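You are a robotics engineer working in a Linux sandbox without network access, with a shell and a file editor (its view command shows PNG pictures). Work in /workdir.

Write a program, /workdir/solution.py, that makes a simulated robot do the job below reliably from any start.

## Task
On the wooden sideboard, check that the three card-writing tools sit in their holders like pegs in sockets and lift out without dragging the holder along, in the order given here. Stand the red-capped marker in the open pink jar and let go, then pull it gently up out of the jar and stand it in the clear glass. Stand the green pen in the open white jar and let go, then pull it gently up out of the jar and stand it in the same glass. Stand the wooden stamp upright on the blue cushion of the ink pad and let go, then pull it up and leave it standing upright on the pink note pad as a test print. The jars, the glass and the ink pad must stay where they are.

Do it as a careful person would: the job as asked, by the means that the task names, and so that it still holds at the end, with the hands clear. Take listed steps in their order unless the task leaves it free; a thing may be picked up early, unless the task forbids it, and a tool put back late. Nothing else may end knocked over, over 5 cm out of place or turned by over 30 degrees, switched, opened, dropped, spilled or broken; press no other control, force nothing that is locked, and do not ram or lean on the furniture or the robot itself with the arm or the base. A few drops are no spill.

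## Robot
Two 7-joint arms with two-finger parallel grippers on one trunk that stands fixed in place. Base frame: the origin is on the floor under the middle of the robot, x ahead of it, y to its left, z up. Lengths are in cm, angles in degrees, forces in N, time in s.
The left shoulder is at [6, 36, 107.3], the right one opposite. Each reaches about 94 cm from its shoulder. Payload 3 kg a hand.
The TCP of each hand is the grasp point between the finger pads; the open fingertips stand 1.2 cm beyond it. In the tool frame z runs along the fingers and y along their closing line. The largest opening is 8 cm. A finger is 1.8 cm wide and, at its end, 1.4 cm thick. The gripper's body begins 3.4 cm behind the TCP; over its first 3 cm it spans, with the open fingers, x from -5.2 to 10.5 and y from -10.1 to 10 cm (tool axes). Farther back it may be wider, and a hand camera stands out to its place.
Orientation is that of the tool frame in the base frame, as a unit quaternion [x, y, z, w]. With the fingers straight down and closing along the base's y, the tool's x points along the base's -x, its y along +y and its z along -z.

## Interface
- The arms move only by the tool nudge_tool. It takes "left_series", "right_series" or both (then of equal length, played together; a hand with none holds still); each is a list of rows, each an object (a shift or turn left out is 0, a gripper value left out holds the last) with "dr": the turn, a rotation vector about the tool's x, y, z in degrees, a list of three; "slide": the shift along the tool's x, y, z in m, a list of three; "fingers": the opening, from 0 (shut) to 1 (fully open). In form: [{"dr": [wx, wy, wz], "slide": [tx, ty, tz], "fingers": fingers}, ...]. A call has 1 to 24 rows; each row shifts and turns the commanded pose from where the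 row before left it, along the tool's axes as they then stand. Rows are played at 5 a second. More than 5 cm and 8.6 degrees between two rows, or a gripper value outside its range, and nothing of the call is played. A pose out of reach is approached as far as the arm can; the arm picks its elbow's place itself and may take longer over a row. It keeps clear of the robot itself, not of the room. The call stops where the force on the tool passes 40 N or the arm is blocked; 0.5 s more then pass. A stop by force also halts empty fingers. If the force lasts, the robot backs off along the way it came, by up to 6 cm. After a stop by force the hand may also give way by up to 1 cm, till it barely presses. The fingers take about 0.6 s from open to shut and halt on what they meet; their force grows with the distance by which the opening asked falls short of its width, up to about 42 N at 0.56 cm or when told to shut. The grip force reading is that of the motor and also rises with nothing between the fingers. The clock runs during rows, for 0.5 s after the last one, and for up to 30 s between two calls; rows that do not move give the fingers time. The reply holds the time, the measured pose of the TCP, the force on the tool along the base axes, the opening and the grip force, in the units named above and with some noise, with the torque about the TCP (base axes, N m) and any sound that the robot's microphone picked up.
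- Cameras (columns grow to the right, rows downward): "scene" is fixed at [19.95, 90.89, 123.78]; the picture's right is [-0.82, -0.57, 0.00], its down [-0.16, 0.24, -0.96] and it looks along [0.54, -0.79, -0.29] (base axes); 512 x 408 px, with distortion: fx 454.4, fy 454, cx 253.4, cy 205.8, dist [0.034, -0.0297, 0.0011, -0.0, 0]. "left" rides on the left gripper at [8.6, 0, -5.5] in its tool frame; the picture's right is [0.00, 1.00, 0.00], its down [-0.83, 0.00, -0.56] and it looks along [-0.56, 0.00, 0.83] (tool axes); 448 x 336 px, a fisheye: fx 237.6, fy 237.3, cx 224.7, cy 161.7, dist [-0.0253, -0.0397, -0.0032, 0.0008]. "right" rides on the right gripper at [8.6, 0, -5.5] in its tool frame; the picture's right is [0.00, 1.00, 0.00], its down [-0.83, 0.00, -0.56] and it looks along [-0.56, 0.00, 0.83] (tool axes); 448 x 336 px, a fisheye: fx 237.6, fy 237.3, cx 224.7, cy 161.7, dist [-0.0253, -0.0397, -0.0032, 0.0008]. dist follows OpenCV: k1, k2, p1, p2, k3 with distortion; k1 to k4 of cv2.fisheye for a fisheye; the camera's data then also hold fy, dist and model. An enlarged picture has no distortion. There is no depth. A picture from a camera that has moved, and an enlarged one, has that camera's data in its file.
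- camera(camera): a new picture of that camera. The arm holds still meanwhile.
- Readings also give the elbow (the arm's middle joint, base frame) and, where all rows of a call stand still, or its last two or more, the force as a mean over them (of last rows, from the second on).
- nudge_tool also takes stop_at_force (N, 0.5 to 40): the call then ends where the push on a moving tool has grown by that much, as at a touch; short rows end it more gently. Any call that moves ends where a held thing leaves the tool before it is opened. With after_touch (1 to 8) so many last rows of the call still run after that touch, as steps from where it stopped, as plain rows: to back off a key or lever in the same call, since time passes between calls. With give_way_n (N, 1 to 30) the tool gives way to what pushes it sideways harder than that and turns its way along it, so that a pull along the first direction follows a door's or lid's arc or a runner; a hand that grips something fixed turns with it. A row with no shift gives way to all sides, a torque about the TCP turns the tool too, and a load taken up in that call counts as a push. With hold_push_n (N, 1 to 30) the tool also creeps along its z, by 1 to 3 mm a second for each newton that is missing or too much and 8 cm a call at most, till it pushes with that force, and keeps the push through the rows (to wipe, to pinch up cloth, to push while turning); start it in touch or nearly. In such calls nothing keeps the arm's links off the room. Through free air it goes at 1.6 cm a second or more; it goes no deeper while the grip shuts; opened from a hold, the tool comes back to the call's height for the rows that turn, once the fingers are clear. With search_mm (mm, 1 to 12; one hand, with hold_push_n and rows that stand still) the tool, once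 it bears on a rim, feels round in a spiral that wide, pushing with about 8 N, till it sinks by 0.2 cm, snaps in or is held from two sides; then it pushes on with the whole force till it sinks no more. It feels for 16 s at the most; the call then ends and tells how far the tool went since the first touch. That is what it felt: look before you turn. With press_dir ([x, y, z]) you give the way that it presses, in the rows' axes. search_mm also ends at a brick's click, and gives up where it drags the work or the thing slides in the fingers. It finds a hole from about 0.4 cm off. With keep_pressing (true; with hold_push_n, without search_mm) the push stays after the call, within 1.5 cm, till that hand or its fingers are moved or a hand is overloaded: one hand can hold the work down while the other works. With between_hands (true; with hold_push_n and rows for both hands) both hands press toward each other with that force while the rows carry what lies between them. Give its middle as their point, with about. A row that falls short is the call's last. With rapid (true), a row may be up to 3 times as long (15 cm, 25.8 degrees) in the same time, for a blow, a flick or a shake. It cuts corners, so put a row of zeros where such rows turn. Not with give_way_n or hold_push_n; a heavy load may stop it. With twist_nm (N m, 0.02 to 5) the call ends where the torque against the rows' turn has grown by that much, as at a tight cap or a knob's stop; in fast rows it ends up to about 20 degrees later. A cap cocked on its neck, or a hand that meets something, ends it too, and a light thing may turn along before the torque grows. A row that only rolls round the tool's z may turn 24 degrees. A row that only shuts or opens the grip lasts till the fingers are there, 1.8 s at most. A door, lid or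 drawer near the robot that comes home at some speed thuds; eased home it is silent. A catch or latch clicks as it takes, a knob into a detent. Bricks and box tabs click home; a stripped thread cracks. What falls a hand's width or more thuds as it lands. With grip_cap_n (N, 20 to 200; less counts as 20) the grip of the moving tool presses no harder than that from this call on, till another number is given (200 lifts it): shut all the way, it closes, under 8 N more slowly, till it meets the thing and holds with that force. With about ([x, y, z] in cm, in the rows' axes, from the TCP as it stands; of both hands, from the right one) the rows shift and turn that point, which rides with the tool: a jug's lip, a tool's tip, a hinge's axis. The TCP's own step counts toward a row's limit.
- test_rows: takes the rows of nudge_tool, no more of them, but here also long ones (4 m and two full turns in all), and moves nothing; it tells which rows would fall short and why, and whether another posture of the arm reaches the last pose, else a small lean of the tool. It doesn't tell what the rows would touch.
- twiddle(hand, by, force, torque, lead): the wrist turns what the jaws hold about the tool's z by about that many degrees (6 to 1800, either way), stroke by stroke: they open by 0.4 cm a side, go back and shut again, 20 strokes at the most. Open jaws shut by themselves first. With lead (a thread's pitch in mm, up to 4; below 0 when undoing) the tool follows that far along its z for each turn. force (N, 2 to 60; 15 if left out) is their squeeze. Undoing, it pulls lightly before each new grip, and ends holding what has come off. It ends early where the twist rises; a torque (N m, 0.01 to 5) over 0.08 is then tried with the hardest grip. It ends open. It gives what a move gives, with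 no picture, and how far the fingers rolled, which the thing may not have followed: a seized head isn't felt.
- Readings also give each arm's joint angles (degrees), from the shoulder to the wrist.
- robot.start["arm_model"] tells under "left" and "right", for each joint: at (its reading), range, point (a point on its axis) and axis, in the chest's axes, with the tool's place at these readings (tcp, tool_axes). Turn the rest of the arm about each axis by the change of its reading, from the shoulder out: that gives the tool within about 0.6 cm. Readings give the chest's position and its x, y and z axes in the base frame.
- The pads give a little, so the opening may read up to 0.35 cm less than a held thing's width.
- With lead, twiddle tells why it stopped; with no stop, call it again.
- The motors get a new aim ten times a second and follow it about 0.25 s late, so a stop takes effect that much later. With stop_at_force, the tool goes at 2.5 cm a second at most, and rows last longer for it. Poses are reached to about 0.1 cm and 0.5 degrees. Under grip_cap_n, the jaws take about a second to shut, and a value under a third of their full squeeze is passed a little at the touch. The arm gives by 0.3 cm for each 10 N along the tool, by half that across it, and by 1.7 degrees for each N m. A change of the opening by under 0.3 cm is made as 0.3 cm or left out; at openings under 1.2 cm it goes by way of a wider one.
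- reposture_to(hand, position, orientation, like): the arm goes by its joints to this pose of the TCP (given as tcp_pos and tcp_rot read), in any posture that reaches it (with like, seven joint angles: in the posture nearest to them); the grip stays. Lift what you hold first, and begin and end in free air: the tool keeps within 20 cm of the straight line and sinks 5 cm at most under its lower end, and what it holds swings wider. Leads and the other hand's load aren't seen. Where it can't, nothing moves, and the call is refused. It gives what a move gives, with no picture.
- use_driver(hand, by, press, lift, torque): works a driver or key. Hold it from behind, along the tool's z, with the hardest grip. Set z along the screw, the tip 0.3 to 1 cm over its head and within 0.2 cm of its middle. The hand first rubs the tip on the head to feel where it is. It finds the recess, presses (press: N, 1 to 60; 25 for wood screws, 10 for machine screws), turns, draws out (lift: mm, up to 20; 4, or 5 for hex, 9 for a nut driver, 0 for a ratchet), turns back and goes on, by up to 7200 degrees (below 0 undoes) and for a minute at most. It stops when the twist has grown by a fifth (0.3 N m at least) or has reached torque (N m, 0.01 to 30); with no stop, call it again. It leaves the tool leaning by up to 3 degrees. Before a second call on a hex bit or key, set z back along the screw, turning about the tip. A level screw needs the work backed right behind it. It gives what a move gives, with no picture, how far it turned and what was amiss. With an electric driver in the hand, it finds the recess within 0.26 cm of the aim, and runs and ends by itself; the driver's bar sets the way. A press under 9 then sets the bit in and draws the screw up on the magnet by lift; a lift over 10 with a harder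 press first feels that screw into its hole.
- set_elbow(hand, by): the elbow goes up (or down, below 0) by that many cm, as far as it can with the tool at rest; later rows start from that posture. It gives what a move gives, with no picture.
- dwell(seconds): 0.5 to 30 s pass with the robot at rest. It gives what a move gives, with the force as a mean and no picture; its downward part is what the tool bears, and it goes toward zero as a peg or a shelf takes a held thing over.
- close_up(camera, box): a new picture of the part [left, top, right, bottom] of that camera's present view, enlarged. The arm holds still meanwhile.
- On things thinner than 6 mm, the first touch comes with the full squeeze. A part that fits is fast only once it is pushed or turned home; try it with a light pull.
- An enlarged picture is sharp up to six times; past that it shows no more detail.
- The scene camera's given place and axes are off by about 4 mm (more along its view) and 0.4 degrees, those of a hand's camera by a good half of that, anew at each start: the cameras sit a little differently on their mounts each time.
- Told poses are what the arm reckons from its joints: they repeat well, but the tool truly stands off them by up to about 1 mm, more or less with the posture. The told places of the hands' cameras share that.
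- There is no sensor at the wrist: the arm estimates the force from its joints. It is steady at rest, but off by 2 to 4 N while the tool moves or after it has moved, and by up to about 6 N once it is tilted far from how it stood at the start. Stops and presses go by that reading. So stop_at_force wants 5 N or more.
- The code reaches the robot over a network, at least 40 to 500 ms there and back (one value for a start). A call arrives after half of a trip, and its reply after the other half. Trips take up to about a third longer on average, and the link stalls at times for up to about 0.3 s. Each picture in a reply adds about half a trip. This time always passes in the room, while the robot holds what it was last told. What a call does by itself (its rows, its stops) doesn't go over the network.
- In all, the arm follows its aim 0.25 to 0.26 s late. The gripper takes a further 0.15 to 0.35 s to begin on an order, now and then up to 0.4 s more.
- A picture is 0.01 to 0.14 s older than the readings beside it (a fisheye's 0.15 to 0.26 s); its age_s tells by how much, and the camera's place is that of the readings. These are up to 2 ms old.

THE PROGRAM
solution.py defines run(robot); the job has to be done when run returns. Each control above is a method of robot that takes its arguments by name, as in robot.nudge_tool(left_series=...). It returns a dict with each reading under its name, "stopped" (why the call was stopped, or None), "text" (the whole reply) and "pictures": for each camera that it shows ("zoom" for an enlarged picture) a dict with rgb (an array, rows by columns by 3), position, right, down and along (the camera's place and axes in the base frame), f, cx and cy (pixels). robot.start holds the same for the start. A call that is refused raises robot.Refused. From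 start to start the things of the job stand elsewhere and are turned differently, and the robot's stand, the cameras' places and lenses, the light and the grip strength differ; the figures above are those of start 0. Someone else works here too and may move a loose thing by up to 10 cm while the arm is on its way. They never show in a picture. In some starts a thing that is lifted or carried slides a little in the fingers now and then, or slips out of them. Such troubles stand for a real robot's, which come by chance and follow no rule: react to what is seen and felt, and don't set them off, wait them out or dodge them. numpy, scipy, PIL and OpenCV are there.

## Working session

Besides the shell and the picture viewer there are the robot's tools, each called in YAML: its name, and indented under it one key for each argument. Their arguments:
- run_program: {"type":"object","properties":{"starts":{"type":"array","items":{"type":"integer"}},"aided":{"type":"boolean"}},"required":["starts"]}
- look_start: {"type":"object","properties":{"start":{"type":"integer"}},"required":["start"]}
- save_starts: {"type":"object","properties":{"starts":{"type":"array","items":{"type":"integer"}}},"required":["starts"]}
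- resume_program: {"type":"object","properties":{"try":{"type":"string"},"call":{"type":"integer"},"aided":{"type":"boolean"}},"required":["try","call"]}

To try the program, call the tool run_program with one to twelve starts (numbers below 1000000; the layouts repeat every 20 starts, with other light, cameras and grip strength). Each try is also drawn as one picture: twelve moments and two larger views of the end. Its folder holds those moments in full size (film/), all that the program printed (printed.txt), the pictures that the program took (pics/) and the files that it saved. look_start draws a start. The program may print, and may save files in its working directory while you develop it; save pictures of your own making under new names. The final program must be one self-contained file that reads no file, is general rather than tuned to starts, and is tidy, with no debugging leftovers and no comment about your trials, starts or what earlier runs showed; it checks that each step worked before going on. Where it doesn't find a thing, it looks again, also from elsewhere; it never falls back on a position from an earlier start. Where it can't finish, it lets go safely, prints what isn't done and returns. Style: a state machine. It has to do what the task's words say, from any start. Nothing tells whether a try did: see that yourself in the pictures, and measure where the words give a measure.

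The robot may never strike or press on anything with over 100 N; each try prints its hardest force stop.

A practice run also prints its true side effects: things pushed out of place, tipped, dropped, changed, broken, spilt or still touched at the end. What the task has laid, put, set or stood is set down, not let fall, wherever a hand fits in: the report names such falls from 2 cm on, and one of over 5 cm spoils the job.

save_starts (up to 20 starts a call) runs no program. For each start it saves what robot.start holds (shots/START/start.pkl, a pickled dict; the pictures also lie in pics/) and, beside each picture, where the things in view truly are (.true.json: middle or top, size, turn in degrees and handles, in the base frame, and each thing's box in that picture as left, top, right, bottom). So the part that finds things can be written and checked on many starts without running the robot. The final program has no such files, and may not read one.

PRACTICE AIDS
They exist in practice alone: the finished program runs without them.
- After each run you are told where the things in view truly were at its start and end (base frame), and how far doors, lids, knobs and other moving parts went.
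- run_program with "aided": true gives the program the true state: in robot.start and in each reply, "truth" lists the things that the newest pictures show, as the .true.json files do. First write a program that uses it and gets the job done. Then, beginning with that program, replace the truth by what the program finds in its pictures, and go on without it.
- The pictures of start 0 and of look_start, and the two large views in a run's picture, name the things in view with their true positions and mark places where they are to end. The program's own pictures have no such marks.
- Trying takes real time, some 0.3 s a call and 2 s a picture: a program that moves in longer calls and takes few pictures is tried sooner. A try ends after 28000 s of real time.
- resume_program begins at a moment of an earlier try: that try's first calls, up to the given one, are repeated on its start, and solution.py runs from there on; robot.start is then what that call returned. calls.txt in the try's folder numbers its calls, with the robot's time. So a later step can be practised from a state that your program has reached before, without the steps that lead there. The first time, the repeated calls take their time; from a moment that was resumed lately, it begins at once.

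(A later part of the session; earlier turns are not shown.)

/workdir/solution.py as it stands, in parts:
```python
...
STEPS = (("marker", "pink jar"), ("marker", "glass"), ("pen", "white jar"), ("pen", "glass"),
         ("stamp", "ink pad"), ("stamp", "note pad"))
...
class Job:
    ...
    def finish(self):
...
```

run_program:
  starts: [510,511,512,513,514,515,516,517,518,519]

```text
start 510: the program ran to its end; ended at 441 s after 199 calls; force stops 0; side effects: none; picture: runs/027_start510/film.png
truly, at the start (base frame, cm): marker pen middle [31.5, 50.5, 82.9], turned -37.0 degrees; empty salts jar middle [38.6, 55.7, 85.4], turned -36.0 degrees; water glass middle [34.6, 92.1, 86.6], turned 83.0 degrees; pen middle [21.8, 82.2, 82.5], turned 141.0 degrees; empty lotion jar middle [42.4, 80.2, 85.4], turned 139.0 degrees; rubber stamp middle [49.3, 46.0, 85.8], turned -155.0 degrees; ink pad top [61.4, 48.2, 83.4], turned -50.0 degrees; sticky notes middle [39.7, 41.2, 82.5], turned 42.0 degrees; ink pad middle [64.2, 50.5, 82.8], turned -50.0 degrees
truly, at the end (base frame, cm): marker pen middle [33.6, 91.5, 89.1], turned -147.0 degrees; empty salts jar middle [38.6, 55.7, 85.4], turned -36.0 degrees; water glass middle [34.6, 92.1, 86.6], turned 83.0 degrees; pen middle [36.1, 93.2, 89.1], turned -95.0 degrees; empty lotion jar middle [42.3, 80.2, 85.4], turned 139.0 degrees; rubber stamp middle [40.0, 41.2, 86.8], turned 47.0 degrees; ink pad top [61.4, 48.2, 83.4], turned -51.0 degrees; sticky notes middle [39.7, 41.2, 82.5], turned 42.0 degrees; ink pad middle [64.2, 50.5, 82.8], turned -51.0 degrees
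truly, parts that move: top left sideboard drawer slides from 0 (shut) to 328 (open) mm: 0 at the start, 0 to 0 on the way, 0 at the end
The marker stands in the pink jar.
The marker lifted out, and the pink jar stayed in its place.
The marker stands in the glass.
The pen stands in the white jar.
The pen lifted out, and the white jar stayed in its place.
The pen stands in the glass.
The stamp stands on the ink pad.
The stamp lifted out, and the ink pad stayed in its place.
The stamp stands on the note pad.

start 511: the program ran to its end; ended at 449 s after 197 calls; force stops 0; side effects: none; picture: runs/027_start511/film.png
truly, at the start (base frame, cm): marker pen middle [56.3, 35.0, 82.9], turned 109.0 degrees; empty salts jar middle [82.9, 40.7, 85.4], turned -28.0 degrees; water glass middle [92.6, 21.1, 86.6], turned 47.0 degrees; pen middle [75.5, 47.0, 82.5], turned 178.0 degrees; empty lotion jar middle [62.7, 48.0, 85.4], turned 132.0 degrees; rubber stamp middle [58.0, -9.4, 85.8], turned 42.0 degrees; ink pad top [76.1, 4.3, 83.4], turned -19.0 degrees; sticky notes middle [62.4, 16.8, 82.5], turned -40.0 degrees; ink pad middle [77.3, 7.7, 82.8], turned -19.0 degrees
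truly, at the end (base frame, cm): marker pen middle [91.4, 20.9, 89.2], turned -5.0 degrees; empty salts jar middle [83.0, 40.9, 85.4], turned -27.0 degrees; water glass middle [92.6, 21.1, 86.6], turned 48.0 degrees; pen middle [94.7, 21.0, 89.1], turned -53.0 degrees; empty lotion jar middle [62.7, 48.1, 85.4], turned 132.0 degrees; rubber stamp middle [62.3, 16.9, 86.8], turned 49.0 degrees; ink pad top [76.2, 4.3, 83.4], turned -19.0 degrees; sticky notes middle [62.4, 16.8, 82.5], turned -39.0 degrees; ink pad middle [77.3, 7.7, 82.8], turned -19.0 degrees
truly, parts that move: top left sideboard drawer slides from 0 (shut) to 328 (open) mm: 0 at the start, 0 to 0 on the way, 0 at the end; middle left sideboard drawer slides from 0 (shut) to 328 (open) mm: 0 at the start, 0 to 0 on the way, 0 at the end; sideboard door turns from 0 (shut) to 108 (open) degrees: 0 at the start, 0 to 0 on the way, 0 at the end
The marker stands in the pink jar.
The marker lifted out, and the pink jar stayed in its place.
The marker stands in the glass.
The pen stands in the white jar.
The pen lifted out, and the white jar stayed in its place.
The pen stands in the glass.
The stamp stands on the ink pad.
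The stamp lifted out, and the ink pad stayed in its place.
The stamp stands on the note pad.

start 512: the program ran to its end; ended at 530 s after 219 calls; force stops 0; side effects: none; picture: runs/027_start512/film.png
truly, at the start (base frame, cm): marker pen middle [69.2, 36.6, 82.9], turned 51.0 degrees; empty salts jar middle [77.8, 18.1, 85.4], turned 75.0 degrees; water glass middle [87.0, 45.7, 86.6], turned -66.0 degrees; pen middle [59.0, 45.0, 82.5], turned 119.0 degrees; empty lotion jar middle [71.3, 50.4, 85.4], turned 164.0 degrees; rubber stamp middle [65.5, 5.1, 85.8], turned -8.0 degrees; ink pad top [83.0, 0.7, 83.4], turned 113.0 degrees; sticky notes middle [62.4, -10.8, 82.5], turned 10.0 degrees; ink pad middle [79.7, -0.7, 82.8], turned 113.0 degrees; narrow bubble mailer middle [75.4, -27.0, 82.3]
truly, at the end (base frame, cm): marker pen middle [87.8, 46.7, 89.1], turned 64.0 degrees; empty salts jar middle [77.8, 18.3, 85.4], turned 74.0 degrees; water glass middle [87.0, 45.7, 86.6], turned -66.0 degrees; pen middle [86.1, 44.2, 89.0], turned 105.0 degrees; empty lotion jar middle [71.2, 50.3, 85.4], turned 164.0 degrees; rubber stamp middle [62.6, -10.4, 86.8], turned 10.0 degrees; ink pad top [83.1, 0.6, 83.4], turned 113.0 degrees; sticky notes middle [62.4, -10.8, 82.5], turned 10.0 degrees; ink pad middle [79.7, -0.8, 82.8], turned 113.0 degrees
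truly, parts that move: top left sideboard drawer slides from 0 (shut) to 328 (open) mm: 0 at the start, 0 to 0 on the way, 0 at the end; middle left sideboard drawer slides from 0 (shut) to 328 (open) mm: 0 at the start, 0 to 0 on the way, 0 at the end
grasp: the fingers closed to 1.0 cm, which isn't the marker
The marker stands in the pink jar.
The marker lifted out, and the pink jar stayed in its place.
The marker stands in the glass.
carry: the left arm was stopped on its way (stopped (left hand): the held thing left the tool; the commanded pose is now the measured one)
The pen stands in the white jar.
The pen lifted out, and the white jar stayed in its place.
The pen stands in the glass.
The stamp stands on the ink pad.
The stamp lifted out, and the ink pad stayed in its place.
The stamp stands on the note pad.

start 513: the program ran to its end; ended at 518 s after 213 calls; force stops 0; side effects: none; picture: runs/027_start513/film.png
truly, at the start (base frame, cm): marker pen middle [59.7, -27.1, 82.9], turned 43.0 degrees; empty salts jar middle [71.1, -41.8, 85.4], turned 127.0 degrees; water glass middle [97.4, -41.5, 86.6], turned 49.0 degrees; pen middle [75.9, -30.4, 82.5], turned 142.0 degrees; empty lotion jar middle [86.9, -30.7, 85.4], turned -76.0 degrees; rubber stamp middle [51.8, -69.0, 85.8], turned 30.0 degrees; ink pad top [66.6, -60.1, 83.4], turned 137.0 degrees; sticky notes middle [46.9, -48.6, 82.5], turned -27.0 degrees; ink pad middle [64.1, -62.7, 82.8], turned 137.0 degrees
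truly, at the end (base frame, cm): marker pen middle [96.2, -41.5, 89.1], turned 177.0 degrees; empty salts jar middle [71.0, -41.8, 85.4], turned 127.0 degrees; water glass middle [97.4, -41.5, 86.6], turned 49.0 degrees; pen middle [96.2, -42.8, 89.9], turned 134.0 degrees; empty lotion jar middle [86.9, -30.8, 85.4], turned -76.0 degrees; rubber stamp middle [47.3, -48.8, 86.8], turned 153.0 degrees; ink pad top [66.6, -60.1, 83.4], turned 137.0 degrees; sticky notes middle [46.9, -48.6, 82.5], turned -27.0 degrees; ink pad middle [64.1, -62.8, 82.8], turned 137.0 degrees
truly, parts that move: top left sideboard drawer slides from 0 (shut) to 328 (open) mm: 0 at the start, 0 to 0 on the way, 0 at the end; middle left sideboard drawer slides from 0 (shut) to 328 (open) mm: 0 at the start, 0 to 0 on the way, 0 at the end
The marker stands in the pink jar.
The marker lifted out, and the pink jar stayed in its place.
The marker stands in the glass.
grasp: the fingers closed to 0.0 cm, which isn't the pen
The pen stands in the white jar.
The pen lifted out, and the white jar stayed in its place.
The pen stands in the glass.
The stamp stands on the ink pad.
The stamp lifted out, and the ink pad stayed in its place.
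The stamp stands on the note pad.

start 514: the program ran to its end; ended at 444 s after 197 calls; force stops 0; side effects: none; picture: runs/027_start514/film.png
truly, at the start (base frame, cm): marker pen middle [55.4, 18.8, 82.9], turned 78.0 degrees; empty salts jar middle [71.3, 20.7, 85.4], turned 109.0 degrees; water glass middle [82.5, 18.4, 86.6], turned 161.0 degrees; pen middle [60.4, 46.5, 82.5], turned -78.0 degrees; empty lotion jar middle [90.7, 41.7, 85.4], turned -32.0 degrees; rubber stamp middle [66.4, 9.8, 85.8], turned 26.0 degrees; ink pad top [80.7, -8.0, 83.4], turned -19.0 degrees; sticky notes middle [63.9, -9.0, 82.5], turned 105.0 degrees; ink pad middle [81.9, -4.6, 82.8], turned -19.0 degrees
truly, at the end (base frame, cm): marker pen middle [82.7, 17.3, 89.2], turned -67.0 degrees; empty salts jar middle [71.3, 20.7, 85.4], turned 109.0 degrees; water glass middle [82.5, 18.4, 86.6], turned 161.0 degrees; pen middle [82.1, 20.0, 89.0], turned -31.0 degrees; empty lotion jar middle [90.8, 41.7, 85.4], turned -32.0 degrees; rubber stamp middle [63.7, -9.2, 86.8], turned 14.0 degrees; ink pad top [80.8, -8.1, 83.4], turned -18.0 degrees; sticky notes middle [63.9, -9.0, 82.5], turned 105.0 degrees; ink pad middle [81.9, -4.7, 82.8], turned -18.0 degrees
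truly, parts that move: top left sideboard drawer slides from 0 (shut) to 328 (open) mm: 0 at the start, 0 to 0 on the way, 0 at the end
The marker stands in the pink jar.
The marker lifted out, and the pink jar stayed in its place.
The marker stands in the glass.
The pen stands in the white jar.
The pen lifted out, and the white jar stayed in its place.
The pen stands in the glass.
The stamp stands on the ink pad.
The stamp lifted out, and the ink pad stayed in its place.
The stamp stands on the note pad.

start 515: the program ran to its end; ended at 458 s after 203 calls; force stops 0; side effects: none; picture: runs/027_start515/film.png
truly, at the start (base frame, cm): marker pen middle [56.2, 28.9, 82.9], turned 84.0 degrees; empty salts jar middle [77.9, 35.1, 85.4], turned 55.0 degrees; water glass middle [89.2, 49.6, 86.6], turned 156.0 degrees; pen middle [75.5, 51.7, 82.5], turned -49.0 degrees; empty lotion jar middle [88.5, 30.0, 85.4], turned 152.0 degrees; rubber stamp middle [55.5, -22.5, 85.8], turned 46.0 degrees; ink pad top [86.2, 15.5, 83.4], turned 163.0 degrees; sticky notes middle [57.2, 13.8, 82.5], turned -129.0 degrees; ink pad middle [85.1, 12.0, 82.8], turned 163.0 degrees; narrow bubble mailer middle [75.4, -22.0, 82.3]
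truly, at the end (base frame, cm): marker pen middle [88.4, 50.3, 89.2], turned 148.0 degrees; empty salts jar middle [77.9, 34.9, 85.4], turned 56.0 degrees; water glass middle [89.2, 49.6, 86.6], turned 156.0 degrees; pen middle [90.8, 48.6, 89.1], turned -154.0 degrees; empty lotion jar middle [88.5, 30.0, 85.4], turned 152.0 degrees; rubber stamp middle [57.3, 14.4, 86.8], turned -130.0 degrees; ink pad top [86.2, 15.5, 83.4], turned 163.0 degrees; sticky notes middle [57.2, 13.8, 82.5], turned -129.0 degrees; ink pad middle [85.1, 12.0, 82.8], turned 163.0 degrees
truly, parts that move: top left sideboard drawer slides from 0 (shut) to 328 (open) mm: 0 at the start, 0 to 0 on the way, 0 at the end; top middle sideboard drawer slides from 0 (shut) to 328 (open) mm: 0 at the start, 0 to 0 on the way, 0 at the end
The marker stands in the pink jar.
The marker lifted out, and the pink jar stayed in its place.
The marker stands in the glass.
The pen stands in the white jar.
The pen lifted out, and the white jar stayed in its place.
The pen stands in the glass.
The stamp stands on the ink pad.
The stamp lifted out, and the ink pad stayed in its place.
The stamp stands on the note pad.

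start 516: the program ran to its end; ended at 470 s after 208 calls; force stops 0; side effects: none; picture: runs/027_start516/film.png
truly, at the start (base frame, cm): marker pen middle [85.6, 18.9, 82.9], turned -16.0 degrees; empty salts jar middle [76.1, 36.6, 85.4], turned 4.0 degrees; water glass middle [70.5, 25.6, 86.6], turned 26.0 degrees; pen middle [57.5, 44.9, 82.5], turned 99.0 degrees; empty lotion jar middle [71.2, 46.7, 85.4], turned -29.0 degrees; rubber stamp middle [58.6, 7.0, 85.8], turned 73.0 degrees; ink pad top [78.6, -10.8, 83.4], turned 88.0 degrees; sticky notes middle [66.8, 9.2, 82.5], turned -6.0 degrees; ink pad middle [75.0, -10.6, 82.8], turned 88.0 degrees
truly, at the end (base frame, cm): marker pen middle [71.2, 24.4, 89.1], turned 93.0 degrees; empty salts jar middle [75.9, 36.6, 85.4], turned 3.0 degrees; water glass middle [70.5, 25.6, 86.6], turned 26.0 degrees; pen middle [70.0, 25.0, 89.6], turned 142.0 degrees; empty lotion jar middle [71.1, 46.5, 85.4], turned -30.0 degrees; rubber stamp middle [66.2, 9.1, 86.8], turned -7.0 degrees; ink pad top [78.6, -10.8, 83.4], turned 87.0 degrees; sticky notes middle [66.8, 9.2, 82.5], turned -6.0 degrees; ink pad middle [75.0, -10.6, 82.8], turned 87.0 degrees
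truly, parts that move: top left sideboard drawer slides from 0 (shut) to 328 (open) mm: 0 at the start, 0 to 0 on the way, 0 at the end
The marker stands in the pink jar.
The marker lifted out, and the pink jar stayed in its place.
The marker stands in the glass.
The pen stands in the white jar.
The pen lifted out, and the white jar stayed in its place.
The pen stands in the glass.
The stamp stands on the ink pad.
The stamp lifted out, and the ink pad stayed in its place.
The stamp stands on the note pad.

start 517: the program ran to its end; ended at 477 s after 199 calls; force stops 0; side effects: none; picture: runs/027_start517/film.png
truly, at the start (base frame, cm): marker pen middle [60.6, -8.8, 82.9], turned 99.0 degrees; empty salts jar middle [69.4, 7.9, 85.4], turned 165.0 degrees; water glass middle [82.4, 15.3, 86.6], turned -132.0 degrees; pen middle [78.2, 45.3, 82.5], turned -78.0 degrees; empty lotion jar middle [89.5, 32.0, 85.4], turned 44.0 degrees; rubber stamp middle [69.5, -6.4, 85.8], turned 29.0 degrees; ink pad top [85.3, -3.0, 83.4], turned -52.0 degrees; sticky notes middle [57.6, 7.3, 82.5], turned -44.0 degrees; ink pad middle [88.2, -0.8, 82.8], turned -52.0 degrees; narrow bubble mailer middle [75.4, -27.0, 82.3]
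truly, at the end (base frame, cm): marker pen middle [83.3, 16.2, 89.1], turned 62.0 degrees; empty salts jar middle [69.4, 8.1, 85.4], turned 165.0 degrees; water glass middle [82.4, 15.3, 86.6], turned -132.0 degrees; pen middle [81.2, 14.3, 89.1], turned 85.0 degrees; empty lotion jar middle [89.5, 32.0, 85.4], turned 44.0 degrees; rubber stamp middle [57.4, 7.1, 86.8], turned -45.0 degrees; ink pad top [85.4, -3.1, 83.4], turned -52.0 degrees; sticky notes middle [57.6, 7.3, 82.5], turned -44.0 degrees; ink pad middle [88.2, -0.9, 82.8], turned -52.0 degrees
truly, parts that move: top left sideboard drawer slides from 0 (shut) to 328 (open) mm: 0 at the start, 0 to 0 on the way, 0 at the end; sideboard door turns from 0 (shut) to 108 (open) degrees: 0 at the start, 0 to 0 on the way, 0 at the end
The marker stands in the pink jar.
The marker lifted out, and the pink jar stayed in its place.
The marker stands in the glass.
The pen stands in the white jar.
The pen lifted out, and the white jar stayed in its place.
The pen stands in the glass.
The stamp stands on the ink pad.
The stamp lifted out, and the ink pad stayed in its place.
The stamp stands on the note pad.

start 518: the program ran to its end; ended at 513 s after 230 calls; force stops 0; side effects: none; picture: runs/027_start518/film.png
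truly, at the start (base frame, cm): marker pen middle [69.4, 11.0, 82.9], turned -170.0 degrees; empty salts jar middle [90.9, 24.0, 85.4], turned 108.0 degrees; water glass middle [91.2, 42.6, 86.6], turned -50.0 degrees; pen middle [71.2, 37.4, 82.5], turned -103.0 degrees; empty lotion jar middle [81.7, 16.9, 85.4], turned 78.0 degrees; rubber stamp middle [57.5, -17.5, 85.8], turned -46.0 degrees; ink pad top [81.7, -5.2, 83.4], turned -13.0 degrees; sticky notes middle [56.7, 13.3, 82.5], turned 96.0 degrees; ink pad middle [82.5, -1.7, 82.8], turned -13.0 degrees; narrow bubble mailer middle [75.4, -22.0, 82.3]
truly, at the end (base frame, cm): marker pen middle [90.1, 43.0, 89.1], turned 156.0 degrees; empty salts jar middle [91.0, 23.8, 85.4], turned 107.0 degrees; water glass middle [91.2, 42.6, 86.6], turned -50.0 degrees; pen middle [93.1, 41.6, 89.1], turned 22.0 degrees; empty lotion jar middle [81.8, 16.9, 85.4], turned 79.0 degrees; rubber stamp middle [56.9, 13.6, 86.8], turned -172.0 degrees; ink pad top [81.7, -5.2, 83.4], turned -13.0 degrees; sticky notes middle [56.7, 13.3, 82.5], turned 96.0 degrees; ink pad middle [82.5, -1.7, 82.8], turned -13.0 degrees
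truly, parts that move: top left sideboard drawer slides from 0 (shut) to 328 (open) mm: 0 at the start, 0 to 0 on the way, 0 at the end; sideboard door turns from 0 (shut) to 108 (open) degrees: 0 at the start, 0 to 0 on the way, 0 at the end; middle left sideboard drawer slides from 0 (shut) to 328 (open) mm: 0 at the start, 0 to 0 on the way, 0 at the end; top middle sideboard drawer slides from 0 (shut) to 328 (open) mm: 0 at the start, 0 to 0 on the way, 0 at the end
The marker stands in the pink jar.
The marker lifted out, and the pink jar stayed in its place.
The marker stands in the glass.
grasp: the fingers closed to 0.0 cm, which isn't the pen
The pen stands in the white jar.
The pen lifted out, and the white jar stayed in its place.
The pen stands in the glass.
The stamp stands on the ink pad.
The stamp lifted out, and the ink pad stayed in its place.
The stamp stands on the note pad.

start 519: the program ran to its end; ended at 472 s after 213 calls; force stops 0; side effects: none; picture: runs/027_start519/film.png
truly, at the start (base frame, cm): marker pen middle [67.8, 9.6, 82.9], turned -97.0 degrees; empty salts jar middle [80.3, 11.9, 85.4], turned -51.0 degrees; water glass middle [86.1, 30.7, 86.6], turned 139.0 degrees; pen middle [67.4, 22.5, 82.5], turned -38.0 degrees; empty lotion jar middle [66.6, 34.4, 85.4], turned 56.0 degrees; rubber stamp middle [58.5, 6.6, 85.8], turned 101.0 degrees; ink pad top [76.0, -6.0, 83.4], turned -119.0 degrees; sticky notes middle [59.7, -3.7, 82.5], turned -18.0 degrees; ink pad middle [79.2, -7.7, 82.8], turned -119.0 degrees; narrow bubble mailer middle [75.4, -27.0, 82.3]
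truly, at the end (base frame, cm): marker pen middle [86.6, 29.6, 89.1], turned -60.0 degrees; empty salts jar middle [80.2, 11.8, 85.4], turned -51.0 degrees; water glass middle [86.1, 30.7, 86.6], turned 139.0 degrees; pen middle [84.8, 32.4, 89.2], turned 73.0 degrees; empty lotion jar middle [66.4, 34.4, 85.4], turned 56.0 degrees; rubber stamp middle [59.6, -3.7, 86.8], turned 70.0 degrees; ink pad top [76.0, -6.0, 83.4], turned -118.0 degrees; sticky notes middle [59.7, -3.7, 82.5], turned -18.0 degrees; ink pad middle [79.1, -7.7, 82.8], turned -118.0 degrees
truly, parts that move: top left sideboard drawer slides from 0 (shut) to 328 (open) mm: 0 at the start, 0 to 0 on the way, 0 at the end; sideboard door turns from 0 (shut) to 108 (open) degrees: 0 at the start, 0 to 0 on the way, 0 at the end; middle left sideboard drawer slides from 0 (shut) to 328 (open) mm: 0 at the start, 0 to 0 on the way, 0 at the end; top middle sideboard drawer slides from 0 (shut) to 328 (open) mm: 0 at the start, 0 to 0 on the way, 0 at the end
carry: the left arm was stopped on its way (stopped (left hand): the held thing left the tool; the commanded pose is now the measured one)
The marker stands in the pink jar.
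The marker lifted out, and the pink jar stayed in its place.
The marker stands in the glass.
The pen stands in the white jar.
The pen lifted out, and the white jar stayed in its place.
The pen stands in the glass.
The stamp stands on the ink pad.
The stamp lifted out, and the ink pad stayed in its place.
The stamp stands on the note pad.
```

View /workdir/runs/027_start513/film.png

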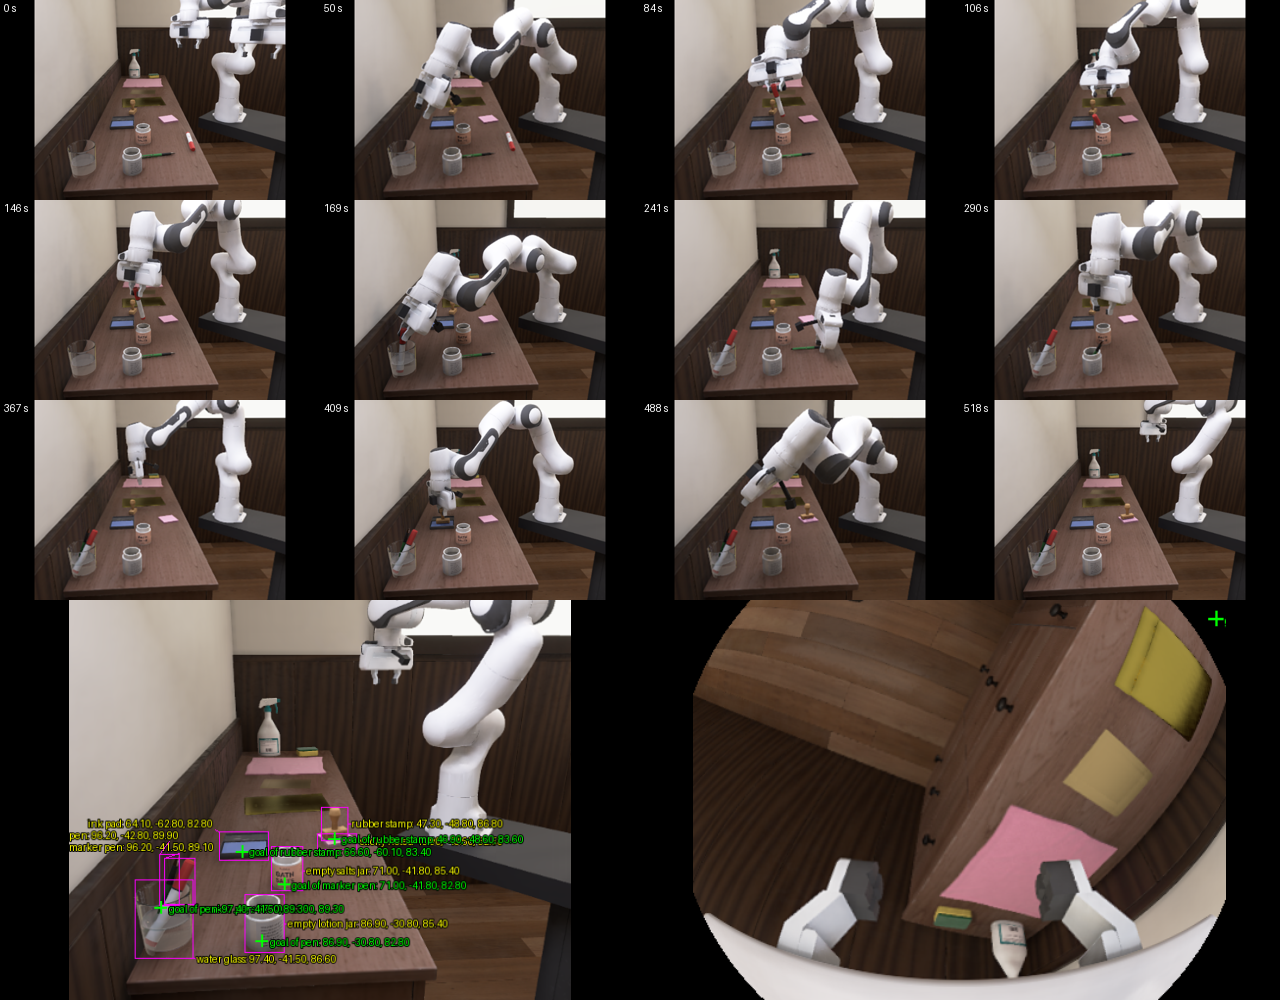

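```bash
cd /workdir && md5sum solution.py dev/final_v4.py runs/027_start519/solution.py && grep -nE "^(import|from) " solution.py; grep -nEi "open\(|pickle|truth|aided|debug|trial|imwrite|sleep" solution.py; cat runs/02[67]_*/printed.txt | grep -vE "^The (marker|pen|stamp) (stands|lifted)" | cut -c1-110 | sort | uniq -c; python3 - <<'E'
import solution as s, types
j=s.Job.__new__(s.Job)
j.done=set(s.STEPS[:3]); j.unchecked={("pen","glass")}; j.rig=types.SimpleNamespace(arms=[])
print(j.finish())
E
rm -rf __pycache__
```

```text
afb2348274040ca58b62ad65dd546c6b  solution.py
afb2348274040ca58b62ad65dd546c6b  dev/final_v4.py
afb2348274040ca58b62ad65dd546c6b  runs/027_start519/solution.py
10:import collections
11:import copy
12:import enum
13:import itertools
14:from dataclasses import dataclass, field
16:import cv2
17:import numpy as np
18:from scipy.spatial.transform import Rotation
      2 carry: the left arm was stopped on its way (stopped (left hand): the held thing left the tool; the commanded p
      2 grasp: the fingers closed to 0.0 cm, which isn't the pen
      1 grasp: the fingers closed to 1.0 cm, which isn't the marker
      1 lift: the left hand ended 6.2 cm and 0 degrees short (stopped in row 7 (left hand): the held thing left the to
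      1 lift: the right hand ended 5.0 cm and 0 degrees short (stopped in row 9 (right hand): the held thing left the 
Not confirmed: the pen was let go in the glass, but can't be seen there.
Not done: standing the stamp on the ink pad.
Not done: standing the stamp on the note pad.
State.DONE
```

```bash
cd /workdir && md5sum solution.py dev/final_v4.py && python3 -c "import ast;ast.parse(open('solution.py').read());print('parses')" && wc -l solution.py
```

```text
afb2348274040ca58b62ad65dd546c6b  solution.py
afb2348274040ca58b62ad65dd546c6b  dev/final_v4.py
parses
1900 solution.py
```

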